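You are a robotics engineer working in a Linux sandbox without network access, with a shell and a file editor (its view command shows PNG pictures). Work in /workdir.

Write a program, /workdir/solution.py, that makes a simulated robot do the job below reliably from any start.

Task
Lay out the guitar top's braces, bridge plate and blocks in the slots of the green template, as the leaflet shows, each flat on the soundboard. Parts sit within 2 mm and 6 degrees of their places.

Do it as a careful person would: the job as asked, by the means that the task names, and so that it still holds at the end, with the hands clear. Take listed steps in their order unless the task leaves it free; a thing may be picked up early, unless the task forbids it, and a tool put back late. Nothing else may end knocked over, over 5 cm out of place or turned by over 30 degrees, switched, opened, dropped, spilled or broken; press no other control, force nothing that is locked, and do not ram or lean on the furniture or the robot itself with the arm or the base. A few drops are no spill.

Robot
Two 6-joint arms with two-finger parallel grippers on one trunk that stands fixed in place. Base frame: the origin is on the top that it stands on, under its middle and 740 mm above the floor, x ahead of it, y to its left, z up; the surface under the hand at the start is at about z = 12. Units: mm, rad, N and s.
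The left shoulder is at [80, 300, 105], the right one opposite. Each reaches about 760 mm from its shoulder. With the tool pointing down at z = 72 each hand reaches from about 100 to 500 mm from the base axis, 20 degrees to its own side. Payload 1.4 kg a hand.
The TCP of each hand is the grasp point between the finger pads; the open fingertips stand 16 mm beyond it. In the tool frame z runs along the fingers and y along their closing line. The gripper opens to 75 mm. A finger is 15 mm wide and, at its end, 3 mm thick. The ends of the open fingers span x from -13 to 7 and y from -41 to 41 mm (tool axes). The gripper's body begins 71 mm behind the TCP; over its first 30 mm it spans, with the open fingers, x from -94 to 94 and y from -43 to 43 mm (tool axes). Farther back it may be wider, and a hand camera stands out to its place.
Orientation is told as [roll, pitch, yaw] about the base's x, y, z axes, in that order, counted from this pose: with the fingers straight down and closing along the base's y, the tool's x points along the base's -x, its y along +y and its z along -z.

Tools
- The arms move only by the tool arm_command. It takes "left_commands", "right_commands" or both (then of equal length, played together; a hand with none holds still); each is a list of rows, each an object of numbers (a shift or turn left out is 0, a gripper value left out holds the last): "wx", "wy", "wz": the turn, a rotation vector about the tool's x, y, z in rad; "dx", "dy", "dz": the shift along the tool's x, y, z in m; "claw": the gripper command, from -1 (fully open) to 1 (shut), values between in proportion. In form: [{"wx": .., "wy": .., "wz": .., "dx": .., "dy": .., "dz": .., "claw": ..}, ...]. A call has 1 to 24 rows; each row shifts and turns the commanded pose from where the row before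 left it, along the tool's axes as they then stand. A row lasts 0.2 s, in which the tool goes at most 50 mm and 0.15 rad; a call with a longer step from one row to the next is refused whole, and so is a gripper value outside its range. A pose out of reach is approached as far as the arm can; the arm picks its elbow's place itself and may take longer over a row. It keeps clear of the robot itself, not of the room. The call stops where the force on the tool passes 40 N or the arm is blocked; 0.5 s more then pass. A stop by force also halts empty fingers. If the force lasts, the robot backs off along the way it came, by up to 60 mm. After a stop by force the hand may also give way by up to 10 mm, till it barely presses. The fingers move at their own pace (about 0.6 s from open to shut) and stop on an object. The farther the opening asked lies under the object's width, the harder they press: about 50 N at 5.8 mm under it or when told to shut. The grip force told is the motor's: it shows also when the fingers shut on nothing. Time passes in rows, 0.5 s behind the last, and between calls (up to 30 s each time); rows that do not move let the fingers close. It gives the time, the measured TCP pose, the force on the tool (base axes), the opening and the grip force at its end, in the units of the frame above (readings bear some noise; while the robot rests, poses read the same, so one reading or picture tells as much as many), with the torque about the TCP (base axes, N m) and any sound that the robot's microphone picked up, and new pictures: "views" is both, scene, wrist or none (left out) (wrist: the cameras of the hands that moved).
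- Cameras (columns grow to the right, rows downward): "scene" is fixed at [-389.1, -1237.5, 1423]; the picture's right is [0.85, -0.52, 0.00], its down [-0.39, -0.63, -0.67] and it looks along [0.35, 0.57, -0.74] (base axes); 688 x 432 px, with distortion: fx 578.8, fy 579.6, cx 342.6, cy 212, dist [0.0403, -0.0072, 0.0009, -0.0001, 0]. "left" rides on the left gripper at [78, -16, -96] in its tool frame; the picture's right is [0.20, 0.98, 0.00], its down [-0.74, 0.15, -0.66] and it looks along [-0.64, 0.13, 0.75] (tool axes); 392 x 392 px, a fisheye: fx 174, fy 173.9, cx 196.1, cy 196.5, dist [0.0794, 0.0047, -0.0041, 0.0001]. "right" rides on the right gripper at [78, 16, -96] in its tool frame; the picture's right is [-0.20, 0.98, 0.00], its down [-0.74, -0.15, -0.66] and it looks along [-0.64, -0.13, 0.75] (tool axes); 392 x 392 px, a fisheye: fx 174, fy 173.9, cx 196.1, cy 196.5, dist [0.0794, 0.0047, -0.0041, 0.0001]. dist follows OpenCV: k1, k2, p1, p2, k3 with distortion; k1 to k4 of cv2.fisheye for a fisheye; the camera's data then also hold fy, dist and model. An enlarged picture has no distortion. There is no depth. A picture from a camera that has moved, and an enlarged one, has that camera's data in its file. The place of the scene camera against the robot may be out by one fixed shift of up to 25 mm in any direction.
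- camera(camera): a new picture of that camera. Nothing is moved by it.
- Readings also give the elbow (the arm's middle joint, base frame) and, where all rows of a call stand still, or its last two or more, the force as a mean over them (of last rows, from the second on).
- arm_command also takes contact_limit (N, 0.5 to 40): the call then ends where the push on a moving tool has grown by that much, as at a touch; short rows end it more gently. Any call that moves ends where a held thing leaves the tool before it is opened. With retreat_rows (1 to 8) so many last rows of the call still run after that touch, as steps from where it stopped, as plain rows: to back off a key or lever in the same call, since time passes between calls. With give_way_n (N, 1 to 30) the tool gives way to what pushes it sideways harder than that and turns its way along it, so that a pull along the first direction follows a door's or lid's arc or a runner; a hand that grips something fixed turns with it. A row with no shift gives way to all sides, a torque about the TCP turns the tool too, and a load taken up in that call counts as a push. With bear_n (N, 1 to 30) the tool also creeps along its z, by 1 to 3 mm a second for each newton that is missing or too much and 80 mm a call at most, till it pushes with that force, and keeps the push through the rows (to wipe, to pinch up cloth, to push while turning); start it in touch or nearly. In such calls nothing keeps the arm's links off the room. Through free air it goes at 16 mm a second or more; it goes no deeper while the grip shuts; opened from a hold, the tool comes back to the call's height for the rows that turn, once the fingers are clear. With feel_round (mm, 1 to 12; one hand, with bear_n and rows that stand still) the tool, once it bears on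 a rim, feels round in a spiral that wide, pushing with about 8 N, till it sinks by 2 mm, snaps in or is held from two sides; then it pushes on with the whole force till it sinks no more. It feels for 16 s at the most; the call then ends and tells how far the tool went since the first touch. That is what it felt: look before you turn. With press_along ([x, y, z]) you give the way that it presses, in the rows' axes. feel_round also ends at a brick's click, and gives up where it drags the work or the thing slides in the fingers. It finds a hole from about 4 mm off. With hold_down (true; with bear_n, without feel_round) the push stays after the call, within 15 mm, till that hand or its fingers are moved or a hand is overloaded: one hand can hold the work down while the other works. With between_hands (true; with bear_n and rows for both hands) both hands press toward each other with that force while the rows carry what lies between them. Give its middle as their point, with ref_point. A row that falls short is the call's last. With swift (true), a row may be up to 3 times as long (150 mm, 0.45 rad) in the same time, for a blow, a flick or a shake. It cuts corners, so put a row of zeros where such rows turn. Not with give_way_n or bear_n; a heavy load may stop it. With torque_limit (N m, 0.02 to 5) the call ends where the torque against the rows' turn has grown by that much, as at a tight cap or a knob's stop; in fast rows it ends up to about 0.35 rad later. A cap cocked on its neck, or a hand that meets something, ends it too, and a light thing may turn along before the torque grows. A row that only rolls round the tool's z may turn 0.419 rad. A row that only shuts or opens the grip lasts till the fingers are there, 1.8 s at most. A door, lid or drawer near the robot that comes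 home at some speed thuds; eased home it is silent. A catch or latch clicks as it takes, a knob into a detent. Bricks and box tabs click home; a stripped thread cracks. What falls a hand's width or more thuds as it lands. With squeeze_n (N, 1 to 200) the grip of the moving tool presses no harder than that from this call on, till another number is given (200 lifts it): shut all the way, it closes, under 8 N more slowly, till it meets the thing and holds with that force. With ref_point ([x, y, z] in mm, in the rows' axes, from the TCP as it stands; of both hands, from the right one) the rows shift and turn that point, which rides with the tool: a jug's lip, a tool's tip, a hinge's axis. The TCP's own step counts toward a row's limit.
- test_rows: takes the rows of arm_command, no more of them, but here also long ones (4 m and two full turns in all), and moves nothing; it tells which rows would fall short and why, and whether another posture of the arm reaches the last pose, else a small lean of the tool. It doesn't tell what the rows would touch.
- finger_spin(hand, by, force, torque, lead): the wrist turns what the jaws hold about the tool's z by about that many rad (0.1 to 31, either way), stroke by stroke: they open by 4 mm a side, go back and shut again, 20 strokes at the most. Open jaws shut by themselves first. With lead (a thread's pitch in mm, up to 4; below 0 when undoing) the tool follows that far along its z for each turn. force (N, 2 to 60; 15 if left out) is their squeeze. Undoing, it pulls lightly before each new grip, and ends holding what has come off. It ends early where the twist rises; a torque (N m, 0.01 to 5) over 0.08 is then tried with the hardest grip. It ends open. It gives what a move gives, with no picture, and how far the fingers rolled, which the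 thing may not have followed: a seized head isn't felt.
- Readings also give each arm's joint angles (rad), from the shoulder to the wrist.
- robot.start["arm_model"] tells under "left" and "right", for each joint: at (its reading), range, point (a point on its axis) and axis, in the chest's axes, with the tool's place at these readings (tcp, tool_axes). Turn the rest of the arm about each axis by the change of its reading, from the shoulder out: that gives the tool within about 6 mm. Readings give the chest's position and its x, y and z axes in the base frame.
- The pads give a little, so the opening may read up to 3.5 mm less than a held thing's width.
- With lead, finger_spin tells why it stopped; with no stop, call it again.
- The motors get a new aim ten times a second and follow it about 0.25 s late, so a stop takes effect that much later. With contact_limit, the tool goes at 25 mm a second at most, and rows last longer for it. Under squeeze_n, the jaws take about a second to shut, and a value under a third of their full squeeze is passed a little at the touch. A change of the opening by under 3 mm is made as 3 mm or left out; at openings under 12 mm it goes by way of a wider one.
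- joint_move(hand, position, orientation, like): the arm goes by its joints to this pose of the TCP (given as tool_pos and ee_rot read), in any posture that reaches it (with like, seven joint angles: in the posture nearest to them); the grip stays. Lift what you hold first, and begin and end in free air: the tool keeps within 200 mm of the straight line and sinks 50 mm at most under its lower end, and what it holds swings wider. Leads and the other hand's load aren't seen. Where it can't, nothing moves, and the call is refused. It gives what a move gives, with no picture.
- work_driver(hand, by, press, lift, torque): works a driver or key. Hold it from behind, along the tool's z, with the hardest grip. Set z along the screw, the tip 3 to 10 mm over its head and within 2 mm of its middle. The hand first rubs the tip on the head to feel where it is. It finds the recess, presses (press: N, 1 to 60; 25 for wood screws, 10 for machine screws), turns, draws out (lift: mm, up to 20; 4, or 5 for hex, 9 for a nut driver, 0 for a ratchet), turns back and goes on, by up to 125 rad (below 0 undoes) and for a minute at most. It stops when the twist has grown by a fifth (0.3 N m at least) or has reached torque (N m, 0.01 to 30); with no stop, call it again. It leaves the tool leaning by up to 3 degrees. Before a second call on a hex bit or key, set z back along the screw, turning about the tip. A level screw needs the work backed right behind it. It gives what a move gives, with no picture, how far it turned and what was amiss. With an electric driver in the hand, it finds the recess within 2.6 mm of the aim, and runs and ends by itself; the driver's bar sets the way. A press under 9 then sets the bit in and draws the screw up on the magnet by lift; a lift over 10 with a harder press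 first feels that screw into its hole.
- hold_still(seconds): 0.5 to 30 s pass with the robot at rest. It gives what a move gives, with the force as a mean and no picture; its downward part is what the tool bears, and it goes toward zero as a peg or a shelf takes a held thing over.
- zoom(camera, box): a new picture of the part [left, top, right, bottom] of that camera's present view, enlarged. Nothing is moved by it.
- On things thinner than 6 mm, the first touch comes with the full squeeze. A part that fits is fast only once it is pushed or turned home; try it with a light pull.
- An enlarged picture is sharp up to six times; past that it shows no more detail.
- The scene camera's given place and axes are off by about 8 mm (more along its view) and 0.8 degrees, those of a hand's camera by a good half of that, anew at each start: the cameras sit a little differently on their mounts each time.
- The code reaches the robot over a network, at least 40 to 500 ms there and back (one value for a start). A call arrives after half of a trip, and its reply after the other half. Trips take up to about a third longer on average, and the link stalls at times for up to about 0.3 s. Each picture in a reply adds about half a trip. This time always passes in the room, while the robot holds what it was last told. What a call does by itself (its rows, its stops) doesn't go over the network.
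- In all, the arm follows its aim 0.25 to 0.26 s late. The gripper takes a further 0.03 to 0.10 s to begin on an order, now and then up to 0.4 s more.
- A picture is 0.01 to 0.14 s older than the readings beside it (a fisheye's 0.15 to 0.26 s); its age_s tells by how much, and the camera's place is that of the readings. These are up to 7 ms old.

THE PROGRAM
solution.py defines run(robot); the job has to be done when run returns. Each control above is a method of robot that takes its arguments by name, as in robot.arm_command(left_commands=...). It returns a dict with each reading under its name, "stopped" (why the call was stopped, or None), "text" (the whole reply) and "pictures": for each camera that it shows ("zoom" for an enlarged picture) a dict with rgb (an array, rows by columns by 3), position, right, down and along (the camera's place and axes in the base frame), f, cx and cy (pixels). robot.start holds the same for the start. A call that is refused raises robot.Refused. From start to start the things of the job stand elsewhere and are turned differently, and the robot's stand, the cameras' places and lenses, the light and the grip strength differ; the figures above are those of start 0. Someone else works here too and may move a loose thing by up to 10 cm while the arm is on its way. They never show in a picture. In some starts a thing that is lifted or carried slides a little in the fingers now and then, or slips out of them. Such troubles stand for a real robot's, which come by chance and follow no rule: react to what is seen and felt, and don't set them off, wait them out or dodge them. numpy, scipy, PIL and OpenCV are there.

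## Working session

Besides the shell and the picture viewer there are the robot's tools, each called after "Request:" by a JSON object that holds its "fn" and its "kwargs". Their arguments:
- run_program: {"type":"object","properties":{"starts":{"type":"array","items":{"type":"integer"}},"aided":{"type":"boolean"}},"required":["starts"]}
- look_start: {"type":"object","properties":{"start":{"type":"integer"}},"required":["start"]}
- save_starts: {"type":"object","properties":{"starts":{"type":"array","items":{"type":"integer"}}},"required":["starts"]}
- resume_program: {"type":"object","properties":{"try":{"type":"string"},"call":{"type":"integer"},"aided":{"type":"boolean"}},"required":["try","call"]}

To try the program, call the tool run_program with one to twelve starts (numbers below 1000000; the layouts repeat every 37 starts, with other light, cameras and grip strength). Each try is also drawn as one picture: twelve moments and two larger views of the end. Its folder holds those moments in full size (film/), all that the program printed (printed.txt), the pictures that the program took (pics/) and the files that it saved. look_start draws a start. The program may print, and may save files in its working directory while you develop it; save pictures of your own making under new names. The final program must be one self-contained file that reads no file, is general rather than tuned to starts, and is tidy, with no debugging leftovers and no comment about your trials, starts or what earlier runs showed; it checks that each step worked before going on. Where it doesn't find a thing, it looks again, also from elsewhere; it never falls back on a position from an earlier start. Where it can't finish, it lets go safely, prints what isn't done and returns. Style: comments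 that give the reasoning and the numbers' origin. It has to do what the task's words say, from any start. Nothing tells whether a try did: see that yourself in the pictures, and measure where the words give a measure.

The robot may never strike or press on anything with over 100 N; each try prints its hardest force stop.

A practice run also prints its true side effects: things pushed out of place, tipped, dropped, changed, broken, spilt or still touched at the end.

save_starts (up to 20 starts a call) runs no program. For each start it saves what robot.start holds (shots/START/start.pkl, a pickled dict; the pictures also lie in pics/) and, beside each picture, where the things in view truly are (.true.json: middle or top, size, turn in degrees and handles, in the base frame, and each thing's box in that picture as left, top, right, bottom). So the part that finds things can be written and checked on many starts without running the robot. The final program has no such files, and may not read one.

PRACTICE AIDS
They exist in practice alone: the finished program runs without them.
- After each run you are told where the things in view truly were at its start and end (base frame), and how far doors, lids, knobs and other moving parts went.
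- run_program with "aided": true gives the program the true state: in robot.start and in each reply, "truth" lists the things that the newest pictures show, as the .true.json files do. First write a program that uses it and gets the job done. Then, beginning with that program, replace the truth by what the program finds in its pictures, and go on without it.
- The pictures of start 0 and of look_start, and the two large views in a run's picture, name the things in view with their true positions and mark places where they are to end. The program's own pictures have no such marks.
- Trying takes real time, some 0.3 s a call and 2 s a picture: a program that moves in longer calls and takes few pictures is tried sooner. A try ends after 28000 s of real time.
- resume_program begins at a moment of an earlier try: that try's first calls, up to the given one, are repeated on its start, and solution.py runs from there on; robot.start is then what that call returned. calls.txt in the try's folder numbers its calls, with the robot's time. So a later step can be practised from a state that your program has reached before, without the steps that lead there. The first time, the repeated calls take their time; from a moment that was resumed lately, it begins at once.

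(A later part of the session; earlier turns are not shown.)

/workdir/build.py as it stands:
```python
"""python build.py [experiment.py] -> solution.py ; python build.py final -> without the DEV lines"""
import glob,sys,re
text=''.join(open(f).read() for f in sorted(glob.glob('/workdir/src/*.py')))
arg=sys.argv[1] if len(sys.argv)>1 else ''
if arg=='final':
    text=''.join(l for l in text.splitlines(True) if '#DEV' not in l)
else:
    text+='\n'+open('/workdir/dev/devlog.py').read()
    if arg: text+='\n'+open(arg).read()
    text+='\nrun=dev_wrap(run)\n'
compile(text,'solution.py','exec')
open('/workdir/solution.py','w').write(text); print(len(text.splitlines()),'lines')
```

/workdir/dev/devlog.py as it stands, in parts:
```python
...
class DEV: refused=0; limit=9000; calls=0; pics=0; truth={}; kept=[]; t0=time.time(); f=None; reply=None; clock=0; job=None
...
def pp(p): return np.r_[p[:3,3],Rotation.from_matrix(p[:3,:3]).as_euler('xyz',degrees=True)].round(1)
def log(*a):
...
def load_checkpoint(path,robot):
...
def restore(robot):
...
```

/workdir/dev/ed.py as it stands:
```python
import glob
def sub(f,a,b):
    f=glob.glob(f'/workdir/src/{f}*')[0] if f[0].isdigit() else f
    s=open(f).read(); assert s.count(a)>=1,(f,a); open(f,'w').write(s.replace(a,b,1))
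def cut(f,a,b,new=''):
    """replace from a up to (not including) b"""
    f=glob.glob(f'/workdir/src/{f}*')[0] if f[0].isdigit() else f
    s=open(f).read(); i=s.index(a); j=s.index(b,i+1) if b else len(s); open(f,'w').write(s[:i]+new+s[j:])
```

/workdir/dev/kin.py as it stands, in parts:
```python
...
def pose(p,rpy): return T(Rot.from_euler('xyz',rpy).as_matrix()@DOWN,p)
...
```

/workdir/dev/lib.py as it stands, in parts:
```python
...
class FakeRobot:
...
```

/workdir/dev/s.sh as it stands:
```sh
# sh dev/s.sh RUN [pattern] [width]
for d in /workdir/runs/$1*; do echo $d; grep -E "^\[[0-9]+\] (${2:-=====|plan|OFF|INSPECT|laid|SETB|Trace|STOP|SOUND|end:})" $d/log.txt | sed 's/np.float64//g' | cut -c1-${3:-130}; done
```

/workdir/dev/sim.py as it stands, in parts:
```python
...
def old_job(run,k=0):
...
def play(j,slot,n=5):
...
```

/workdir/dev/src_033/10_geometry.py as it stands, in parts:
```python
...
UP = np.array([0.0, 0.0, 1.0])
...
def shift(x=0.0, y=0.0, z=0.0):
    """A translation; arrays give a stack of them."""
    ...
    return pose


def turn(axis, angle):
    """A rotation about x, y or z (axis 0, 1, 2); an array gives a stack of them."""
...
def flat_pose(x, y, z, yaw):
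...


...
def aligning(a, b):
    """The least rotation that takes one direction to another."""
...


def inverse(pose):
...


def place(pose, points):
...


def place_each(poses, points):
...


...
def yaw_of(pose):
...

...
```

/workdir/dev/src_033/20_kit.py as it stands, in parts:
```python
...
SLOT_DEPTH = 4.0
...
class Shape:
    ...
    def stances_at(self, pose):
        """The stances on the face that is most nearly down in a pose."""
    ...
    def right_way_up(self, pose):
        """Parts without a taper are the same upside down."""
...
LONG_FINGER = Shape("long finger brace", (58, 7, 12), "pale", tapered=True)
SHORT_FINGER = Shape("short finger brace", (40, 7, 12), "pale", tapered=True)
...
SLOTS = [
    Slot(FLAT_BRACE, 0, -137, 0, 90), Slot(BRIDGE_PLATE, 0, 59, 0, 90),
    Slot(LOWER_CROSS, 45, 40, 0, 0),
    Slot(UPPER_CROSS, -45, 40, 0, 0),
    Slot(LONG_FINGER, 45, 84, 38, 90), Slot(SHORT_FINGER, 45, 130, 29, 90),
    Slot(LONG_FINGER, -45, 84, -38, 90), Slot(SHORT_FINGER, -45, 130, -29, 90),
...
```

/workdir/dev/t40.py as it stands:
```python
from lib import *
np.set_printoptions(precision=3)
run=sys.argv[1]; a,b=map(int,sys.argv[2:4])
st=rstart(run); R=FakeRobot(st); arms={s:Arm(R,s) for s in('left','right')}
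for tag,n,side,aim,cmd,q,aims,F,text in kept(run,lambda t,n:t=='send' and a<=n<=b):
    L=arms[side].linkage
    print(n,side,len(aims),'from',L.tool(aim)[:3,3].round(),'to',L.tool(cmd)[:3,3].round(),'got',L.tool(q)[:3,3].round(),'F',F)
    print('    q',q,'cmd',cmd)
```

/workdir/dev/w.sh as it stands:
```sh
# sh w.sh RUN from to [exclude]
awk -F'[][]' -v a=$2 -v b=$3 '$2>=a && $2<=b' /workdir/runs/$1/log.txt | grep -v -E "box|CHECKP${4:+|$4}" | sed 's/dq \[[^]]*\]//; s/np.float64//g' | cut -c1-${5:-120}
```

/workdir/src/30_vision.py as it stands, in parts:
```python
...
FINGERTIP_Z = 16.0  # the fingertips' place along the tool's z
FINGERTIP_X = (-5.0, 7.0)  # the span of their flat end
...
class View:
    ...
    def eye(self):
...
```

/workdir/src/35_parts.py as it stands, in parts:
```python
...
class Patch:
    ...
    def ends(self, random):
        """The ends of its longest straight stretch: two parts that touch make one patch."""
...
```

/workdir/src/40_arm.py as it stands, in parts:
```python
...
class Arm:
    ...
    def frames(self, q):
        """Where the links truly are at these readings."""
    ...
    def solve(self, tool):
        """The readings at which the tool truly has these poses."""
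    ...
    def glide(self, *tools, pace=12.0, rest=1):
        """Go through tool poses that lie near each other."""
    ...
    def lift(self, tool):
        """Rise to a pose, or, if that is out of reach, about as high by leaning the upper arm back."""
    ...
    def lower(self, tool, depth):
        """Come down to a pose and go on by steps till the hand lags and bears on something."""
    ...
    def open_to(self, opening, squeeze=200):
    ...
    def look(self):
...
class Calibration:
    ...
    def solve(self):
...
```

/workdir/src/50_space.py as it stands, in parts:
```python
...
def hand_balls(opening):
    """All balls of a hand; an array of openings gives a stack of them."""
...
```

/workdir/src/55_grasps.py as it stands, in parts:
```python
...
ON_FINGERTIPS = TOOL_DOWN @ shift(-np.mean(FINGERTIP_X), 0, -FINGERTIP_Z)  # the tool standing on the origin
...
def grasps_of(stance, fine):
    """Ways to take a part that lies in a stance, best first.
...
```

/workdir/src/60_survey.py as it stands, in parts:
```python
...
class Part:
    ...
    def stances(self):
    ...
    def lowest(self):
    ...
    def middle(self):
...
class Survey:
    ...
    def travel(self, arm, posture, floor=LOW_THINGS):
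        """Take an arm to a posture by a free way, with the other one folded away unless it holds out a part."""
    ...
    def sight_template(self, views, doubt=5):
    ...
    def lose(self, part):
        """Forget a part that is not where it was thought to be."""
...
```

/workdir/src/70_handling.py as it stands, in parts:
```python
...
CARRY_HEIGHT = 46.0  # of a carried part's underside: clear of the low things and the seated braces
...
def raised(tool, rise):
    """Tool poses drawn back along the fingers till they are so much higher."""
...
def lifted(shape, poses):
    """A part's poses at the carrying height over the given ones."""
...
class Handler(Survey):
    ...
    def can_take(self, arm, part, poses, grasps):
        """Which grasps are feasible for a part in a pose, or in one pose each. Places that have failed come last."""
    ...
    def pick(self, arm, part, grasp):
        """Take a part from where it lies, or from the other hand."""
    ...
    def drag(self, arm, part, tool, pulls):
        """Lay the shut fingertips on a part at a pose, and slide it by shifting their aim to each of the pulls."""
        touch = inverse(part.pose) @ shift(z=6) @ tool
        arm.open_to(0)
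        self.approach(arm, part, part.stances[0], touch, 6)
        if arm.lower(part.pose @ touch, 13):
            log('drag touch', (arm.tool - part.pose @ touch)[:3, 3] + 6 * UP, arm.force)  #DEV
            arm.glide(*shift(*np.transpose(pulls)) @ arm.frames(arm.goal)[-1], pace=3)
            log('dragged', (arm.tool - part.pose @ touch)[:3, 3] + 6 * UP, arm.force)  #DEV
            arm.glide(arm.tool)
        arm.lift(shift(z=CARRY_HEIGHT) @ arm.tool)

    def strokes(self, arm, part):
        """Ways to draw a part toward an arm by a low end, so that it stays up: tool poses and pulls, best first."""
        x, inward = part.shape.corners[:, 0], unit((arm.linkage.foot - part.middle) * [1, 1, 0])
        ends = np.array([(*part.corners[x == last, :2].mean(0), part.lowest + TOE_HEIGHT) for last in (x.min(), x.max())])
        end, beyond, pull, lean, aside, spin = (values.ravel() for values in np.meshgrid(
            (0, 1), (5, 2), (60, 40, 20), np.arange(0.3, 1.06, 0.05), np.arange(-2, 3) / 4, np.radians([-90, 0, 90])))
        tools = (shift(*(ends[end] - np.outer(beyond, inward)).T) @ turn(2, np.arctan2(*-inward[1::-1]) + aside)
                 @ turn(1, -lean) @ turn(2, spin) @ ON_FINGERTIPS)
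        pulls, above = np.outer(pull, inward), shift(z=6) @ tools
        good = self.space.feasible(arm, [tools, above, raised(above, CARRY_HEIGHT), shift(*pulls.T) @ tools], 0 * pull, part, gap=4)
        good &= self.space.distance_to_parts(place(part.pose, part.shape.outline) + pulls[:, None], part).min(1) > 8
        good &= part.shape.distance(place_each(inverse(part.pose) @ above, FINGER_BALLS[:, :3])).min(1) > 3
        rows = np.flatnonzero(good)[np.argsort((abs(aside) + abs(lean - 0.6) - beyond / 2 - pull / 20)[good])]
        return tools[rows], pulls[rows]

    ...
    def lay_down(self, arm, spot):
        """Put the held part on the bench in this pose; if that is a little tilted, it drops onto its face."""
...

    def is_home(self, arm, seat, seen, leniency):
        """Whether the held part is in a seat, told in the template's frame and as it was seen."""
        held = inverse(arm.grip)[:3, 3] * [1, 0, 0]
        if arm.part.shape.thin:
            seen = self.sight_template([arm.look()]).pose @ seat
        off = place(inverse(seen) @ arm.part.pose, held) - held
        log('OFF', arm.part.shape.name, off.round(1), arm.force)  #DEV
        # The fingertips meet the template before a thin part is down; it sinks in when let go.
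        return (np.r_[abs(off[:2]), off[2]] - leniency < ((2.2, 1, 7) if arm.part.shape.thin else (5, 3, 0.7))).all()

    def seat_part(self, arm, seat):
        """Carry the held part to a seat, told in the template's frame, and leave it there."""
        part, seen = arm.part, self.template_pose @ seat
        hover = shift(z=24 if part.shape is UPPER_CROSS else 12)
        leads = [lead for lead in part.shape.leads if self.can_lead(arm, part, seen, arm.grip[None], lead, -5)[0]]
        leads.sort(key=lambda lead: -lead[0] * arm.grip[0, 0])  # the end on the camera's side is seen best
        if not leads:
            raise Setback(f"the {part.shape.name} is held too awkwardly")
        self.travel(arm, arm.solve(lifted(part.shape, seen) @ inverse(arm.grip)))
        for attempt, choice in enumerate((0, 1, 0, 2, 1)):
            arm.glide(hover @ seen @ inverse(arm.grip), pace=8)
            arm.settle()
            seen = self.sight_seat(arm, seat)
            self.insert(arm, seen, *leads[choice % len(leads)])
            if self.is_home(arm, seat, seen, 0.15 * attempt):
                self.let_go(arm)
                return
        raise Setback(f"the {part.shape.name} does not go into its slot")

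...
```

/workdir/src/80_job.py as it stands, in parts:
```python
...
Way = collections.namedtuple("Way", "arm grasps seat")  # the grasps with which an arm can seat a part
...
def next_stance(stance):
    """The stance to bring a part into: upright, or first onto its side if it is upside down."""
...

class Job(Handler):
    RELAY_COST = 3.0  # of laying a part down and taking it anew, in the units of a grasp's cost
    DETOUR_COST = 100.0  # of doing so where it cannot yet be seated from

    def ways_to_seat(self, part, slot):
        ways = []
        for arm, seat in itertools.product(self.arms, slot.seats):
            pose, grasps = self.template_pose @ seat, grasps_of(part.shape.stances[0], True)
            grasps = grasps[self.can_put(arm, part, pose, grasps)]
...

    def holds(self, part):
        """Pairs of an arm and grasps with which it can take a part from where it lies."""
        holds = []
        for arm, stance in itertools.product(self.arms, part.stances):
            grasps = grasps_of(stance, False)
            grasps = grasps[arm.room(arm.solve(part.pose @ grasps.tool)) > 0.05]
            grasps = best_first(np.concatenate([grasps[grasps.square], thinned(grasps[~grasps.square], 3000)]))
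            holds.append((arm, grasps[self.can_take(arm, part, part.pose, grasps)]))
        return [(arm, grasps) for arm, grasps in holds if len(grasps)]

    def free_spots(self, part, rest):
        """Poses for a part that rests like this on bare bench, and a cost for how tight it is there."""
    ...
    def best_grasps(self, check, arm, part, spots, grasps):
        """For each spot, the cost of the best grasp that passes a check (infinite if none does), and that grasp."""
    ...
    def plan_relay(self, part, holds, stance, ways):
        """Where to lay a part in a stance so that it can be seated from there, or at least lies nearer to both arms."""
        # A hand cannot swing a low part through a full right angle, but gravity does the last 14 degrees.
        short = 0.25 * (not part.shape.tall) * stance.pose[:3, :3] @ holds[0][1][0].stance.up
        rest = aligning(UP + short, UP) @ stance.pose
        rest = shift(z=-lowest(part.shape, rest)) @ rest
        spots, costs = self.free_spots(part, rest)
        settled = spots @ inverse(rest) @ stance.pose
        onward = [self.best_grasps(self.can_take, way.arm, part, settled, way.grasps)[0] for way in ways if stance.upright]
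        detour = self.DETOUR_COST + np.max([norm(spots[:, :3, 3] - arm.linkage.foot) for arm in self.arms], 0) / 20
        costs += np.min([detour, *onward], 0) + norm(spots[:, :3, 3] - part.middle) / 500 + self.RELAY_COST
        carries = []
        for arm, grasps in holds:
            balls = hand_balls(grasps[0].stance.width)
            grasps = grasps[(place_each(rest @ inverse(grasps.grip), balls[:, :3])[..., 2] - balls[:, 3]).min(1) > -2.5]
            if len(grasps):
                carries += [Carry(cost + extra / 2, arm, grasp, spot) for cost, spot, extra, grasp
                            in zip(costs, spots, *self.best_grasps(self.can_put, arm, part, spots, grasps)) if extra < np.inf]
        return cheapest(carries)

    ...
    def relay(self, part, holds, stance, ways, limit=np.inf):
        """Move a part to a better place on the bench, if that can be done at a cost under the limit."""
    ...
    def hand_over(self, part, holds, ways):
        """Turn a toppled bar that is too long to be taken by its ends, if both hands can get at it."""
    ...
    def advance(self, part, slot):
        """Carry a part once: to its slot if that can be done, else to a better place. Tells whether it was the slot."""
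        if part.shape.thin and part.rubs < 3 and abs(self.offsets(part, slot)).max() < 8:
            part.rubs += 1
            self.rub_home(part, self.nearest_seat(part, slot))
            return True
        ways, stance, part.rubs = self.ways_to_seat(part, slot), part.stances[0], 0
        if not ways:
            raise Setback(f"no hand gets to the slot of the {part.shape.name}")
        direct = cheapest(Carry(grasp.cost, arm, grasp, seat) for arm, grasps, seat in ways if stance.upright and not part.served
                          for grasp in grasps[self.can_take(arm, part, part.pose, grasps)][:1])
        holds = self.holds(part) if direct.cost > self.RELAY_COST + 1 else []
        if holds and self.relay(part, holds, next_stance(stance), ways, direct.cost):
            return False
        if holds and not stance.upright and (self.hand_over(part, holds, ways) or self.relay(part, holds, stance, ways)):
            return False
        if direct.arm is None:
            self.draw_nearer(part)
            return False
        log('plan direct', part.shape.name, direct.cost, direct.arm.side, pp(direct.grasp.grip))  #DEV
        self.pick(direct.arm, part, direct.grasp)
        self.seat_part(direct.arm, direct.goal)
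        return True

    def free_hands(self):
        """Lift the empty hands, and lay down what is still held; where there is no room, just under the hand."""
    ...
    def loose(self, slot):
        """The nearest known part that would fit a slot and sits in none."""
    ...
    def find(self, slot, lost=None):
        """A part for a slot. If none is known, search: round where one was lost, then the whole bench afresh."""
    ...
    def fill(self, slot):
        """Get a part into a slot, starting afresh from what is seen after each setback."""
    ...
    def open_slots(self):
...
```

```bash
cd /workdir/dev; sed -i 's/st=rstart(run)/st=start(int(run.split("start")[1])%37)/' t40.py; python t40.py 036_start23 706 719 | cut -c1-200;  sh w.sh 036_start23 706 720 "box|sight|arm_command|zoom|camera" 150
```

```text
706 right 21 from [ 337. -648.   54.] to [ 372. -662.   68.] got [ 373. -661.   70.] F [-5.67  5.06 -1.49]
    q [-0.772  0.801  0.683  1.666 -0.001  1.971] cmd [-0.771  0.809  0.678  1.67  -0.009  1.978]
707 right 12 from [ 372. -662.   68.] to [ 374. -662.   69.] got [ 373. -662.   70.] F [-1.1  0.9 -0.2]
    q [-0.773  0.802  0.684  1.66   0.     1.969] cmd [-0.772  0.806  0.68   1.66   0.     1.97 ]
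709 right 9 from [ 374. -662.   69.] to [ 376. -665.   30.] got [ 375. -664.   33.] F [-0.3   0.58  1.89]
    q [-0.776  0.81   0.814  1.52   0.005  1.977] cmd [-0.777  0.814  0.816  1.513  0.01   1.98 ]
711 right 6 from [ 376. -665.   30.] to [ 375. -665.   18.] got [ 375. -664.   21.] F [ 1.1 -0.8  2. ]
    q [-0.776  0.812  0.858  1.472  0.007  1.975] cmd [-0.778  0.819  0.855  1.469  0.011  1.97 ]
712 right 4 from [ 375. -665.   18.] to [ 375. -665.   16.] got [ 374. -664.   18.] F [-0.8  0.   1. ]
    q [-0.778  0.811  0.871  1.462  0.006  1.977] cmd [-0.779  0.82   0.861  1.462  0.011  1.971]
713 right 4 from [ 375. -665.   16.] to [ 375. -665.   15.] got [ 374. -664.   18.] F [ 2.8 -1.7  5.9]
    q [-0.777  0.809  0.877  1.457  0.007  1.976] cmd [-0.779  0.821  0.866  1.457  0.011  1.971]
714 right 4 from [ 375. -665.   15.] to [ 375. -665.   13.] got [ 374. -664.   17.] F [ 3.5 -2.7  9.5]
    q [-0.777  0.808  0.882  1.452  0.005  1.976] cmd [-0.778  0.822  0.87   1.451  0.011  1.971]
715 right 4 from [ 375. -665.   13.] to [ 374. -662.   25.] got [ 374. -663.   24.] F [-3.8  3.8 -2.1]
    q [-0.774  0.807  0.853  1.485  0.004  1.975] cmd [-0.777  0.813  0.842  1.498  0.011  1.969]
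716 right 2 from [ 374. -662.   25.] to [ 374. -662.   24.] got [ 374. -663.   25.] F [-5.8  5.6 -1.3]
    q [-0.774  0.808  0.849  1.49   0.003  1.975] cmd [-0.776  0.813  0.844  1.495  0.011  1.969]
717 right 2 from [ 374. -662.   24.] to [ 374. -662.   22.] got [ 373. -661.   23.] F [ 0.9 -0.7  2. ]
    q [-0.774  0.806  0.86   1.487  0.005  1.974] cmd [-0.776  0.814  0.849  1.489  0.011  1.969]
718 right 3 from [ 374. -662.   22.] to [ 374. -662.   22.] got [ 371. -660.   20.] F [-0.19  0.19  0.01]
    q [-0.775  0.804  0.875  1.479  0.006  1.974] cmd [-0.776  0.814  0.849  1.489  0.011  1.969]
719 right 9 from [ 374. -662.   22.] to [ 372. -657.   66.] got [ 370. -657.   63.] F [-0.14  0.22 -1.93]
    q [-0.773  0.786  0.737  1.639  0.007  1.976] cmd [-0.772  0.795  0.705  1.662  0.015  1.981]
[707] settle [-0.04 0.73 -0.96 0.04 0. 0.1 ]
[708] track long finger brace 0.98 57 [-1.2 -0.7 0.6 0. -0.1 -0.1] z 1.01
[709] glide off [1. -0.2 0.8]  F [-0.3 0.58 1.89]
[710] track long finger brace 0.91 48 [-0.4 0.3 -0.1 -0. -0. -0.1] z 0.87
[711] glide off [1.3 0.4 0.6]  F [1.1 -0.8 2. ]
[712] glide off [0.2 0.6 -0.3]  F [-0.8 0. 1. ]
[713] glide off [0.3 1. 0.8]  F [2.8 -1.7 5.9]
[714] glide off [0.1 0.9 1.7]  F [3.5 -2.7 9.5]
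[714] floor at 1.01 part 0.87 [0.] rise 0.14 planned 6.85 True
[715] glide off [0.8 1.7 1. ]  F [-3.8 3.8 -2.1]
[718] shut 6.0 [-3.4 3.6 3. -0.4 -0.4 -0.3]
[720] track long finger brace 1.0 25 [1.4 -0.3 0.1 0.4 0.3 0.3] z 43.75
```

```bash
cd /workdir && PYTHONPATH=dev python - <<'E'
from ed import *
cut('70','        if arm.lower(part.pose @ touch, 13):','        arm.lift(shift(z=CARRY_HEIGHT) @ arm.tool)','''        arm.lower(part.pose @ touch, 13)
        log('drag touch', (arm.tool - part.pose @ touch)[:3, 3] + 6 * UP, arm.force)  #DEV
        arm.glide(*shift(*np.transpose(pulls - 2 * UP)) @ arm.frames(arm.goal)[-1], pace=3)
        log('dragged', (arm.tool - part.pose @ touch)[:3, 3] + 6 * UP, arm.force)  #DEV
        arm.glide(arm.tool)
''')
sub('70','''        end, beyond, pull, lean, aside, spin = (values.ravel() for values in np.meshgrid(
            (0, 1), (5, 2), (60''','''        end, pull, lean, aside, spin = (values.ravel() for values in np.meshgrid(
            (0, 1), (60''')
sub('70','''        tools = (shift(*(ends[end] - np.outer(beyond, inward)).T) @ turn(2, np.arctan2(*-inward[1::-1]) + aside)
                 @ turn(1, -lean) @ turn(2, spin) @ ON_FINGERTIPS)''','''        tips = flat_pose(*(ends[end] - 4 * inward).T, np.arctan2(*-inward[1::-1]) + aside)  # over the far edge
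        tools = tips @ turn(1, -lean) @ turn(2, spin) @ ON_FINGERTIPS''')
sub('70',' - beyond / 2 - pull / 20',' - pull / 20')
cut('70','    def is_home','    def seat_part','''    def is_home(self, arm, seat, seen, leniency):
        """Whether the held part is in a seat, told in the template's frame and as it was seen.

        If it is gripped low, the fingertips meet the template before it is down. Then its height tells little,
        but it sinks in when let go over the slot.
        """
        held = inverse(arm.grip)[:3, 3] * [1, 0, 0]
        tips = place(inverse(arm.grip), [(x, 0, FINGERTIP_Z) for x in FINGERTIP_X])[:, 2].min()
        low = arm.part.shape.thin or tips < 2.5
        if low:
            seen = self.sight_template([arm.look()]).pose @ seat
        off = place(inverse(seen) @ arm.part.pose, held) - held
        log('OFF', arm.part.shape.name, off.round(1), arm.force, 'tips', tips)  #DEV
        limits = (2.2, 1, 7) if low else (5, 3, 0.7 + max(SLOT_DEPTH + 0.5 - tips, 0))
        return (np.r_[abs(off[:2]), off[2]] - leniency < limits).all()

''')
E
python build.py; cd dev; sh s.sh 033_start31 "=====|plan|SETB|laid|INSPECT|recognise|confirmed" 140 | awk -F'[][]' '$2>1640 && $2<2200' | head -50
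```

```text
2502 lines
[1648] INSPECT short finger brace 2 [0.1 0.4 0.5]
[1669] INSPECT long tone bar 4 [0.3 0.3 0.1]
[1677] INSPECT short tone bar 2 [0.8 0.4 0.4]
[1677] ===== 7 short finger brace [245.1 -101.8 16.2 -2.4 -1.6 134.5]
[1678] plan direct short finger brace 0.0 right [1. 0. 22. 180. 0. 180.]
[1759] recognise pale [242. -113. 26.] 32 [('short finger brace', 0.58, 0.96, [24.0, 90.1, -0.2])]
[1762] recognise pale [245. -112. 26.] 36 [('short finger brace', 0.31, 1.0, [23.3, 90.0, 0.0]), ('maple spacer', 1.7, 0.72, [53.0, -3.7, -8
[1762] confirmed [('short finger brace', 0.89, array([248.8, -104.2, 24. , 90.1, -0.2, -51.7]))]
[1762] ===== 7 short finger brace [248.8 -104.2 24. 90.1 -0.2 -51.7]
[1763] plan relay short finger brace inf 123.16 right True 0.0 0.0 12.0 [164. -59.9 3.5 90. 0. 88.9]
[1792] laid True [-0.6 -0.2 0.2 -0.2 0. 0.1]
[1795] ===== 7 short finger brace [164.7 -61. 4.1 90. 0. 88.8]
[1796] plan relay short finger brace inf 123.11 left True 0.0 0.0 12.0 [155. -83.3 3.5 90. 0. 123.9]
[1798] plan relay short finger brace inf 123.08 left True 0.0 0.0 12.0 [154.8 83.1 3.5 90. 0. 59.1]
[1824] laid True [-0.6 1. 1. -0.1 0.2 -0.1]
[1827] ===== 7 short finger brace [156.1 82.5 4.8 90. 0. 59.4]
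[1828] plan relay short finger brace inf 122.61 left True 0.0 0.0 12.0 [164.2 68.4 3.5 90. 0. 105.9]
[1830] plan relay short finger brace inf 123.19 right True 1.02 0.09 40.0 [165.8 78.6 3.5 90. 0. -103.3]
[1863] laid True [-2.3 -1. 1.9 -0.5 -0. -0.4]
[1866] ===== 7 short finger brace [163.1 85.3 4.1 90. 0. -103.3]
[1867] plan relay short finger brace inf 123.04 left True 0.0 0.0 12.0 [175.9 69.1 3.5 90. 0. -98.6]
[1892] laid True [1.2 0.8 0.1 -0.1 -0.1 0.4]
[1895] ===== 7 short finger brace [175.6 68.8 4.2 90. 0. -98.7]
[1896] plan relay short finger brace inf 123.61 left True 1.0 0.0 40.0 [164.3 -48.3 3.5 90. 0. 73.2]
[1925] laid True [-1. 1.6 -0.9 -0.2 -0.1 -0.2]
[1928] ===== 7 short finger brace [162.3 -48.9 5.1 90. 0. 73.2]
[1929] plan relay short finger brace inf 123.62 right True 0.0 0.0 12.0 [150.9 -94.1 3.5 90. 0. -8.3]
[1961] laid True [0.3 0.7 -0.6 0.5 -0.3 -0.3]
[1964] ===== 7 short finger brace [152.7 -94.1 4.2 90. 0. -8.7]
[1965] plan relay short finger brace inf 123.4 right True 0.0 0.0 12.0 [164.5 52.5 3.5 90. 0. 65.6]
[1992] laid True [1.1 -0.7 0.8 0. -0.1 0.3]
[1995] ===== 7 short finger brace [166.5 53. 3.6 90. 0. 65.4]
[1996] plan relay short finger brace inf 123.82 left True 0.0 0.0 12.0 [154.1 89.2 3.5 90. 0. 97.8]
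[2022] laid True [0.5 1.4 -0.5 -0.1 -0.1 -0.1]
[2025] ===== 7 short finger brace [153.8 90.3 4.6 90. 0. 97.8]
[2026] plan relay short finger brace inf 124.68 left True 0.0 0.0 12.0 [156.8 95.1 3.5 90. 0. 31.7]
[2028] plan relay short finger brace inf 122.69 left True 0.0 0.0 12.0 [165.6 45.9 3.5 90. 0. 133. ]
[2056] laid True [-1.1 1.3 0. 0.1 0.2 -0.1]
[2059] ===== 7 short finger brace [166.4 45.5 4.5 90. 0. 133.4]
[2060] plan relay short finger brace inf 123.92 right True 0.0 0.0 12.0 [155.8 -85.7 3.5 90. 0. 44.4]
[2087] laid True [-0.3 -0.8 -0.5 -0.1 -0.1 0.3]
[2090] ===== 7 short finger brace [155.4 -86.9 3.3 90. 0. 44.3]
[2091] plan relay short finger brace inf 122.68 right True 0.0 0.0 12.0 [154.8 -76.9 3.5 90. 0. 59.2]
[2093] plan relay short finger brace inf 123.28 right True 0.0 0.0 12.0 [155.3 -83.8 3.5 90. 0. 128.9]
[2117] laid True [-0.1 0.3 -0.3 -0.1 0. -0. ]
[2120] ===== 7 short finger brace [155. -84.8 4. 90. 0. 128.8]
[2121] plan relay short finger brace inf 123.3 right True 1.0 0.0 40.0 [175.9 49.2 3.5 90. 0. -98. ]
[2154] laid True [0. -0.3 -0.2 -0. -0.2 -0.2]
[2157] ===== 7 short finger brace [176.5 49.3 3.8 90. 0. -98.3]
[2158] plan relay short finger brace inf 123.07 left True 1.0 0.0 40.0 [164. 50.2 3.5 90. 0. 87.7]
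```

```bash
cd /workdir/dev; cat > t56.py <<'E'
from sim import *
j=load_checkpoint(f'/workdir/runs/033_start31/cp/1828.pkl',FakeRobot(None))[0]
p=[p for p in j.parts if p.slot is None and p.shape is SHORT_FINGER][0]
for shape in (SHORT_FINGER,LONG_FINGER):
  p.shape=shape
  st=next_stance(p.stances[0]); holds=j.holds(p)
  short = 0.25 * st.pose[:3, :3] @ holds[0][1][0].stance.up
  rest = aligning(UP + short, UP) @ st.pose; rest = shift(z=-lowest(p.shape, rest)) @ rest
  print(pp(rest))
  for arm,g in holds:
    b=hand_balls(g[0].stance.width); z=(place_each(rest@inverse(g.grip),b[:,:3])[...,2]-b[:,3]); k=z.min(1).argsort()[::-1][:4]
    print(arm.side,g[0].stance.width,len(g),np.degrees(np.unique(g.pitch)).round(),[(round(float(z[i].min()),1),int(np.degrees(g.pitch[i]).round()),b[z[i].argmin()].round().tolist()) for i in k])
  g=grasps_of([s for s in p.stances if s.width>30][0],False); print(np.degrees(np.unique(g.pitch)).round())
E
python t56.py
```

```text
[ 0.   0.   0.8 14.   0.   0. ]
left 12.0 167 [-25. -20. -15. -10.  -5.   0.   5.  10.  15.  20.  25.  30.  35.  40.] [(-19.1, 10, [-10.0, -28.0, -72.0, 20.0]), (-19.1, 10, [-10.0, -28.0, -72.0, 20.0]), (-19.1, 10, [-10.0, -28.0, -72.0, 20.0]), (-19.1, 10, [-10.0, 28.0, -72.0, 20.0])]
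left 40.0 25 [-20. -15. -10.  -5.   0.   5.  10.  15.  20.] [(-19.3, -20, [84.0, 14.0, -104.0, 22.0]), (-19.3, -20, [84.0, 14.0, -104.0, 22.0]), (-20.5, -20, [84.0, 14.0, -104.0, 22.0]), (-32.2, -15, [84.0, 14.0, -104.0, 22.0])]
right 12.0 57 [-10.  -5.   0.   5.  10.  15.  20.  25.  30.  35.  40.  45.] [(-19.1, 10, [-10.0, 28.0, -72.0, 20.0]), (-19.1, 10, [-10.0, 28.0, -72.0, 20.0]), (-19.1, 10, [-10.0, 28.0, -72.0, 20.0]), (-19.1, 10, [-10.0, 28.0, -72.0, 20.0])]
right 40.0 21 [-25. -20. -15. -10.  -5.   0.   5.  10.  15.  20.  35.] [(-7.7, -25, [84.0, 14.0, -104.0, 22.0]), (-14.6, 35, [-80.0, 31.0, -45.0, 11.0]), (-19.3, -20, [84.0, 14.0, -104.0, 22.0]), (-19.3, -20, [84.0, 14.0, -104.0, 22.0])]
[-30. -25. -20. -15. -10.  -5.   0.   5.  10.  15.  20.  25.  30.  35.  40.  45.  50.  55.]
[ 0.   0.   0.8 14.   0.   0. ]
left 12.0 1174 [-25. -20. -15. -10.  -5.   0.   5.  10.  15.  20.  25.  30.  35.  40.] [(-19.1, 10, [-10.0, 28.0, -72.0, 20.0]), (-19.1, 10, [-10.0, 28.0, -72.0, 20.0]), (-19.1, 10, [-10.0, 28.0, -72.0, 20.0]), (-19.1, 10, [-10.0, 28.0, -72.0, 20.0])]
left 58.0 6 [-10.  -5.   0.   5.  10.  15.] [(-46.1, -10, [84.0, 14.0, -104.0, 22.0]), (-58.6, -5, [84.0, 14.0, -104.0, 22.0]), (-70.8, 0, [84.0, 14.0, -104.0, 22.0]), (-82.4, 5, [84.0, 14.0, -104.0, 22.0])]
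right 12.0 402 [-10.  -5.   0.   5.  10.  15.  20.  25.  30.  35.  40.  45.] [(-19.1, 10, [-10.0, 28.0, -72.0, 20.0]), (-19.1, 10, [-10.0, 28.0, -72.0, 20.0]), (-19.1, 10, [-10.0, 28.0, -72.0, 20.0]), (-19.1, 10, [-10.0, 28.0, -72.0, 20.0])]
right 58.0 4 [-10.  -5.   0.  35.] [(-14.6, 35, [-80.0, 40.0, -45.0, 11.0]), (-46.1, -10, [84.0, 14.0, -104.0, 22.0]), (-58.6, -5, [84.0, 14.0, -104.0, 22.0]), (-70.8, 0, [84.0, 14.0, -104.0, 22.0])]
[-30. -25. -20. -15. -10.  -5.   0.   5.  10.  15.  20.  25.  30.  35.  40.  45.  50.  55.]
```

```bash
cd /workdir && PYTHONPATH=dev python - <<'E'
from ed import *
sub('80','''class Job(Handler):''','''def resting(taken, stance):
    """The pose in which a part, taken up in one stance, is let go to lie in another.

    A hand cannot swing a low part through a full right angle, but gravity does the last 14 degrees.
    """
    short = 0.25 * (not stance.shape.tall) * stance.pose[:3, :3] @ taken.up
    rest = aligning(UP + short, UP) @ stance.pose
    return shift(z=-lowest(stance.shape, rest)) @ rest


def off_floor(grasps, rest):
    """Those of the grasps that keep the hand off the floor while the part rests like this."""
    balls = hand_balls(grasps[0].stance.width)
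    return grasps[(place_each(rest @ inverse(grasps.grip), balls[:, :3])[..., 2] - balls[:, 3]).min(1) > -2.5]


class Job(Handler):''')
sub('80','''    def holds(self, part):''','''    def ways_to_raise(self, stance):
        """Ways to swing a toppled part into its next stance."""
        rest = resting(stance, next_stance(stance))
        swings = [off_floor(grasps_of(each, False), rest) for each in stance.shape.stances_at(stance.pose)]
        return [Way(arm, grasps[grasps.square], None) for arm in self.arms for grasps in swings if grasps.square.any()]

    def holds(self, part):''')
cut('80','        """Where to lay a part in a stance so','        detour = self','''        """Where to lay a part in a stance so that it can go on from there, or at least lies nearer to both arms."""
        rest = resting(holds[0][1][0].stance, stance)
        spots, costs = self.free_spots(part, rest)
        settled = spots @ inverse(rest) @ stance.pose
        onward = [self.best_grasps(self.can_take, way.arm, part, settled, way.grasps)[0]
                  for way in (ways if stance.upright else self.ways_to_raise(stance))]
''')
cut('80','            balls = hand_balls(grasps[0].stance.width)\n            grasps','            if len(grasps):','''            grasps = off_floor(grasps, rest)
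''')
E
python build.py; cd dev; cat > t57.py <<'E'
from sim import *
rng=np.random.default_rng(1)
for run in ('033_start23','033_start31','033_start35'):
  for i in (2,4,5,8,10,11,12):
    out=[]
    for k in range(3):
        j=old_job(run); slot=SLOTS[i]; p=j.loose(slot)
        if p is None: continue
        st=[s for s in p.shape.stances if not s.upright]; st=st[rng.integers(len(st))]
        p.pose=p.shape.right_way_up(flat_pose(*p.middle[:2],0,yaw_of(p.pose))@st.pose); t=time.time()
        out.append(f'{st.up.astype(int)} '+play(j,slot,7)+f' {time.time()-t:.0f}s')
    print(run[-2:],slot.shape.name,' | '.join(out),flush=True)
E
timeout 560 python t57.py
```

```text
2521 lines
23 lower cross brace [ 0  0 -1] h1102h446dr0.3 8s | [ 0  0 -1] h1102h446dr0.3 8s | [ 0 -1  0] h945dr0.3 4s
23 long finger brace [ 0 -1  0] rr6rr7*dr0.4 5s | [0 1 0] rr6Lrr7*dr0.4 5s | [0 1 0] rr6Lrr7*dr0.4 5s
23 short finger brace [ 0 -1  0] <no way to move the short finger brace> 1s | [ 0 -1  0] <no way to move the short finger brace> 1s | [0 1 0] <no way to move the short finger brace> 1s
23 long tone bar [0 1 0] h449dr0.0 7s | [ 0 -1  0] h364dr0.0 7s | [ 0  0 -1] h499h294dr0.0 15s
23 transverse bar [0 1 0] h360dr0.0 9s | [ 0 -1  0] h1640dr0.0 8s | [0 1 0] h360dr0.0 9s
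23 neck block [ 0 -1  0] rl6*Ldr0.0 2s | [-1  0  0] rr7dr0.6 3s | [ 0 -1  0] rl4Ldr0.0 2s
23 end block [0 1 0] h136dr0.1 6s | [0 1 0] h136dr0.1 6s | [1 0 0] h44dr0.1 5s
31 lower cross brace [ 0 -1  0] h202dr1.2 12s | [ 0 -1  0] h202dr1.2 12s | [ 0  0 -1] h1093h174dl1.8 12s
31 long finger brace [ 0 -1  0] h4rl4dr0.6 6s | [0 1 0] h3rl4dr0.4 6s | [ 0  0 -1] h2rl4Ldr0.4 5s
31 short finger brace [ 0 -1  0] rr5rr5Ldr0.9 4s | [0 1 0] rr5rr5Ldr0.9 4s | [0 1 0] rr5Ldr0.9 2s
31 long tone bar [0 1 0] h770dr0.3 6s | [ 0  0 -1] h678h427dr0.0 12s | [ 0 -1  0] h171dr0.0 5s
31 transverse bar [0 1 0] h740dr0.8 15s | [ 0  0 -1] h678h360dr0.8 18s | [ 0  0 -1] h678h360dr0.8 17s
31 neck block [1 0 0] rr8*dr1.6 3s | [ 0  0 -1] rl4dl0.0 4s | [ 0 -1  0] rl7Lrl4Ldl0.0 6s
31 end block [ 0  0 -1] rl5Ldr0.0 3s | [0 1 0] h74dr0.0 2s | [-1  0  0] rl140rl6Ldr0.0 4s
35 lower cross brace [0 1 0] h747dr1.8 7s | [0 1 0] h747dr1.8 7s | [ 0  0 -1] h721h382dl0.8 17s
35 long finger brace [ 0  0 -1] h1<no room to lay the long finger brace down>h5dr0.6 13s | [0 1 0] h1<no room to lay the long finger brace down>dl1.1 6s | [ 0 -1  0] h14dl1.1 6s
35 short finger brace [ 0 -1  0] rr5rr5Ldr1.1 6s | [ 0 -1  0] rr5Lrr5Ldr1.1 7s | [0 1 0] rr5rr5Ldr1.1 5s
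35 long tone bar [ 0 -1  0] h165dl0.9 9s | [0 1 0] h469dl0.9 9s | [ 0  0 -1] h484h164dr0.1 19s
35 transverse bar [ 0 -1  0] h151rl5*dl0.0 8s | [0 1 0] h605rl5*dl0.0 11s | [ 0 -1  0] h151rl5*dl0.0 9s
35 neck block [0 1 0] rl5Ldl0.0 2s | [ 0  0 -1] dl0.0 0s | [1 0 0] rl5dl0.0 2s
35 end block [ 0 -1  0] h46dr0.0 4s | [ 0 -1  0] rl7*Ldl1.1 3s | [ 0  0 -1] rl4dl1.1 2s
```

```bash
cd /workdir && PYTHONPATH=dev python - <<'E'
from ed import *
sub('80','''        if holds and not stance.upright and (self.hand_over(part, holds, ways) or self.relay(part, holds, stance, ways)):
''','''        if holds and not stance.upright and (self.relay(part, holds, stance, ways, self.DETOUR_COST)
                                             or self.hand_over(part, holds, ways) or self.relay(part, holds, stance, ways)):
''')
E
cat > dev/e23.py <<'E'
def run(robot):
    job=restore(robot)[0]
    for i in (7,8,11):
        slot=SLOTS[i]; part=job.loose(slot)
        rest=turn(0,0.75)@np.eye(4); rest=shift(z=-lowest(part.shape,rest))@rest
        global resting
        old=resting; resting=lambda a,b: rest
        holds=[(a,g[g.square]) for a,g in job.holds(part) if g.square.any()]
        carry=job.plan_relay(part,holds,part.stances[0],[])
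        resting=old
        log('TOPPLE',part.shape.name,carry.cost)
        try:
            job.pick(carry.arm,part,carry.grasp); job.lay_down(carry.arm,carry.goal)
        except Setback as e:
            log('SETBACK',e); job.free_hands()
        job.lose(part); job.find(slot,part)
        job.fill(slot)
    print([s.shape.name for s in job.open_slots()])
E
python build.py dev/e23.py
```

```text
2541 lines
```

Request:
{"fn": "resume_program", "kwargs": {"try": "033_start23", "call": 591}}

```text
start 23: the program ran to its end; ended at 1405 s after 0 calls; force stops 0; side effects: none; picture: runs/037_start23/film.png
truly, at the start (base frame, mm): lower cross brace middle [300.0, -97.0, 8.0], turned 178.0 degrees; upper cross brace middle [286.0, -618.0, 8.0], turned 1.0 degrees; transverse bar middle [122.0, 54.0, 8.0], turned 105.0 degrees; flat brace middle [292.0, -56.0, 3.0], turned 3.0 degrees; long tone bar middle [86.0, -680.0, 7.0], turned 18.0 degrees; short tone bar middle [276.0, -816.0, 7.0], turned 33.0 degrees; long finger brace middle [144.0, -188.0, 6.0], turned -94.0 degrees; short finger brace middle [480.0, -43.0, 6.0], turned 75.0 degrees; long finger brace middle [617.0, -694.0, 6.0], turned -112.0 degrees; short finger brace middle [592.0, -564.0, 6.0], turned 6.0 degrees; bridge plate middle [419.0, -697.0, 10.0], turned 0.0 degrees; neck block middle [271.0, 46.0, 29.0], turned 63.0 degrees; end block middle [496.0, 50.0, 33.0], turned -47.0 degrees; pickup cover middle [429.0, 240.0, 12.0], turned -95.0 degrees; maple spacer middle [359.0, 285.0, 5.0], turned -93.0 degrees; pole piece middle [299.0, 295.0, 19.0], turned -90.0 degrees
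truly, at the end (base frame, mm): lower cross brace middle [382.0, -358.0, 23.0], turned -45.0 degrees; upper cross brace middle [325.0, -359.0, 23.0], turned -135.0 degrees; transverse bar middle [122.0, 54.0, 8.0], turned 105.0 degrees; flat brace middle [354.0, -193.0, 18.0], turned 0.0 degrees; long tone bar middle [86.0, -680.0, 7.0], turned 18.0 degrees; short tone bar middle [276.0, -816.0, 7.0], turned 33.0 degrees; long finger brace middle [440.0, -362.0, 21.0], turned -135.0 degrees; short finger brace middle [480.0, -43.0, 6.0], turned 75.0 degrees; long finger brace middle [617.0, -694.0, 6.0], turned -112.0 degrees; short finger brace middle [467.0, -401.0, 21.0], turned 45.0 degrees; bridge plate middle [354.0, -389.0, 17.0], turned -90.0 degrees; neck block middle [271.0, 46.0, 29.0], turned 63.0 degrees; end block middle [496.0, 50.0, 33.0], turned -47.0 degrees; bar magnet middle [247.0, 430.0, 5.0], turned -86.0 degrees; pickup base plate middle [254.0, 595.0, 18.0], turned -90.0 degrees; pole piece middle [254.0, 295.0, 19.0], turned -90.0 degrees
Traceback (most recent call last):
  File "solution.py", line 2471, in wrapped
    try: fn(Spy(robot))
         ~~^^^^^^^^^^^^
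  File "solution.py", line 2534, in run
    job.pick(carry.arm,part,carry.grasp); job.lay_down(carry.arm,carry.goal)
    ~~~~~~~~^^^^^^^^^^^^^^^^^^^^^^^^^^^^
  File "solution.py", line 1948, in pick
    shape, stance, handed = part.shape, grasp.stance, self.other(arm).part is part
                                        ^^^^^^^^^^^^
AttributeError: 'NoneType' object has no attribute 'stance'
```

```bash
cd /workdir && cat > dev/e23.py <<'E'
def run(robot):
    job=restore(robot)[0]
    for i in (7,8,11):
        slot=SLOTS[i]; part=job.loose(slot)
        rest=turn(0,0.7)@np.eye(4); rest=shift(z=5-lowest(part.shape,rest))@rest
        global resting
        old=resting; resting=lambda a,b: rest
        g=grasps_of(part.stances[0],True)
        holds=[(a,g[job.can_take(a,part,part.pose,g)]) for a in job.arms]; holds=[h for h in holds if len(h[1])]
        carry=job.plan_relay(part,holds,part.stances[0],[])
        resting=old
        log('TOPPLE',part.shape.name,carry.cost)
        if carry.arm is None: continue
        try:
            arm=carry.arm; job.pick(arm,part,carry.grasp)
            job.travel(arm, arm.solve(lifted(part.shape, carry.goal) @ inverse(arm.grip)))
            arm.glide(carry.goal@inverse(arm.grip)); arm.part=None; arm.open_to(arm.opening+12); arm.lift(raised(arm.tool,45))
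        except Setback as e:
            log('SETBACK',e); job.free_hands()
        job.lose(part); job.find(slot,part)
        job.fill(slot)
    print([s.shape.name for s in job.open_slots()])
E
python build.py dev/e23.py
```

```text
2545 lines
```

Request:
{"fn": "resume_program", "kwargs": {"try": "033_start23", "call": 591}}

```text
start 23: the program ran to its end; ended at 1461 s after 23 calls; force stops 0; side effects: none; picture: runs/038_start23/film.png
truly, at the start (base frame, mm): lower cross brace middle [300.0, -97.0, 8.0], turned 178.0 degrees; upper cross brace middle [286.0, -618.0, 8.0], turned 1.0 degrees; transverse bar middle [122.0, 54.0, 8.0], turned 105.0 degrees; flat brace middle [292.0, -56.0, 3.0], turned 3.0 degrees; long tone bar middle [86.0, -680.0, 7.0], turned 18.0 degrees; short tone bar middle [276.0, -816.0, 7.0], turned 33.0 degrees; long finger brace middle [144.0, -188.0, 6.0], turned -94.0 degrees; short finger brace middle [480.0, -43.0, 6.0], turned 75.0 degrees; long finger brace middle [617.0, -694.0, 6.0], turned -112.0 degrees; short finger brace middle [592.0, -564.0, 6.0], turned 6.0 degrees; bridge plate middle [419.0, -697.0, 10.0], turned 0.0 degrees; neck block middle [271.0, 46.0, 29.0], turned 63.0 degrees; end block middle [496.0, 50.0, 33.0], turned -47.0 degrees; pickup cover middle [429.0, 240.0, 12.0], turned -95.0 degrees; maple spacer middle [359.0, 285.0, 5.0], turned -93.0 degrees; pole piece middle [299.0, 295.0, 19.0], turned -90.0 degrees
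truly, at the end (base frame, mm): lower cross brace middle [382.0, -358.0, 23.0], turned -45.0 degrees; upper cross brace middle [325.0, -359.0, 23.0], turned -135.0 degrees; transverse bar middle [122.0, 54.0, 8.0], turned 105.0 degrees; flat brace middle [354.0, -193.0, 18.0], turned 0.0 degrees; long tone bar middle [86.0, -680.0, 7.0], turned 18.0 degrees; short tone bar middle [276.0, -816.0, 7.0], turned 33.0 degrees; long finger brace middle [440.0, -362.0, 21.0], turned -135.0 degrees; short finger brace middle [195.0, 35.0, 4.0], turned 133.0 degrees; long finger brace middle [617.0, -694.0, 6.0], turned -112.0 degrees; short finger brace middle [467.0, -401.0, 21.0], turned 45.0 degrees; bridge plate middle [354.0, -389.0, 17.0], turned -90.0 degrees; neck block middle [271.0, 46.0, 29.0], turned 63.0 degrees; end block middle [496.0, 50.0, 33.0], turned -47.0 degrees; pole piece middle [254.0, 175.0, 19.0], turned -90.0 degrees; pole piece middle [299.0, 175.0, 19.0], turned -90.0 degrees; pole piece middle [254.0, 215.0, 19.0], turned -90.0 degrees
^^^^^
  File "solution.py", line 1511, in travel
    self.park(self.other(arm))
    ~~~~~~~~~^^^^^^^^^^^^^^^^^
  File "solution.py", line 1506, in park
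    arm.follow(self.space.route(arm, arm.folded()), rest=0)
               ~~~~~~~~~~~~~~~~^^^^^^^^^^^^^^^^^^^
  File "solution.py", line 1326, in route
    margins = np.minimum(clearance(nodes) - 1, 12)
                         ~~~~~~~~~^^^^^^^
  File "solution.py", line 1317, in clearance
    return np.minimum.reduce([self.clearance(arm, postures, arm.opening, arm.part, arm.grip, floor),
                              ~~~~~~~~~~~~~~^^^^^^^^^^^^^^^^^^^^^^^^^^^^^^^^^^^^^^^^^^^^^^^^^^^^^^^
  File "solution.py", line 1288, in clearance
    balls = np.vstack([balls, np.pad(place(grip, part.shape.outline), ((0, 0), (0, 1)))])
                                                 ^^^^^^^^^^
AttributeError: 'NoneType' object has no attribute 'shape'
```

```bash
cd /workdir && sed -i 's/arm.part=None;/arm.part=arm.grip=None;/' dev/e23.py && python build.py dev/e23.py
```

```text
2545 lines
```

Request:
{"fn": "resume_program", "kwargs": {"try": "033_start23", "call": 591}}

```text
start 23: the program ran to its end; ended at 3356 s after 758 calls; force stops 0; side effects: none; picture: runs/039_start23/film.png
truly, at the start (base frame, mm): lower cross brace middle [300.0, -97.0, 8.0], turned 178.0 degrees; upper cross brace middle [286.0, -618.0, 8.0], turned 1.0 degrees; transverse bar middle [122.0, 54.0, 8.0], turned 105.0 degrees; flat brace middle [292.0, -56.0, 3.0], turned 3.0 degrees; long tone bar middle [86.0, -680.0, 7.0], turned 18.0 degrees; short tone bar middle [276.0, -816.0, 7.0], turned 33.0 degrees; long finger brace middle [144.0, -188.0, 6.0], turned -94.0 degrees; short finger brace middle [480.0, -43.0, 6.0], turned 75.0 degrees; long finger brace middle [617.0, -694.0, 6.0], turned -112.0 degrees; short finger brace middle [592.0, -564.0,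 6.0], turned 6.0 degrees; bridge plate middle [419.0, -697.0, 10.0], turned 0.0 degrees; neck block middle [271.0, 46.0, 29.0], turned 63.0 degrees; end block middle [496.0, 50.0, 33.0], turned -47.0 degrees; pickup cover middle [429.0, 240.0, 12.0], turned -95.0 degrees; maple spacer middle [359.0, 285.0, 5.0], turned -93.0 degrees; pole piece middle [299.0, 295.0, 19.0], turned -90.0 degrees
truly, at the end (base frame, mm): lower cross brace middle [382.0, -358.0, 23.0], turned -45.0 degrees; upper cross brace middle [325.0, -359.0, 23.0], turned -135.0 degrees; transverse bar middle [122.0, 54.0, 8.0], turned 105.0 degrees; flat brace middle [354.0, -193.0, 18.0], turned 0.0 degrees; long tone bar middle [341.0, -456.0, 22.0], turned 20.0 degrees; short tone bar middle [276.0, -816.0, 7.0], turned 33.0 degrees; long finger brace middle [440.0, -362.0, 21.0], turned -135.0 degrees; short finger brace middle [241.0, -401.0, 21.0], turned 135.0 degrees; long finger brace middle [617.0, -694.0, 6.0], turned -112.0 degrees; short finger brace middle [467.0, -401.0, 21.0], turned 45.0 degrees; bridge plate middle [354.0, -389.0, 17.0], turned -90.0 degrees; neck block middle [189.0, -109.0, 13.0], turned 108.0 degrees; end block middle [496.0, 50.0, 33.0], turned -47.0 degrees; pickup base plate middle [254.0, 595.0, 18.0], turned -90.0 degrees; wound coil middle [334.0, 595.0, 6.0], turned -94.0 degrees; bar magnet middle [247.0, 430.0, 5.0], turned -86.0 degrees
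['long finger brace', 'short tone bar', 'transverse bar', 'neck block', 'end block']
```

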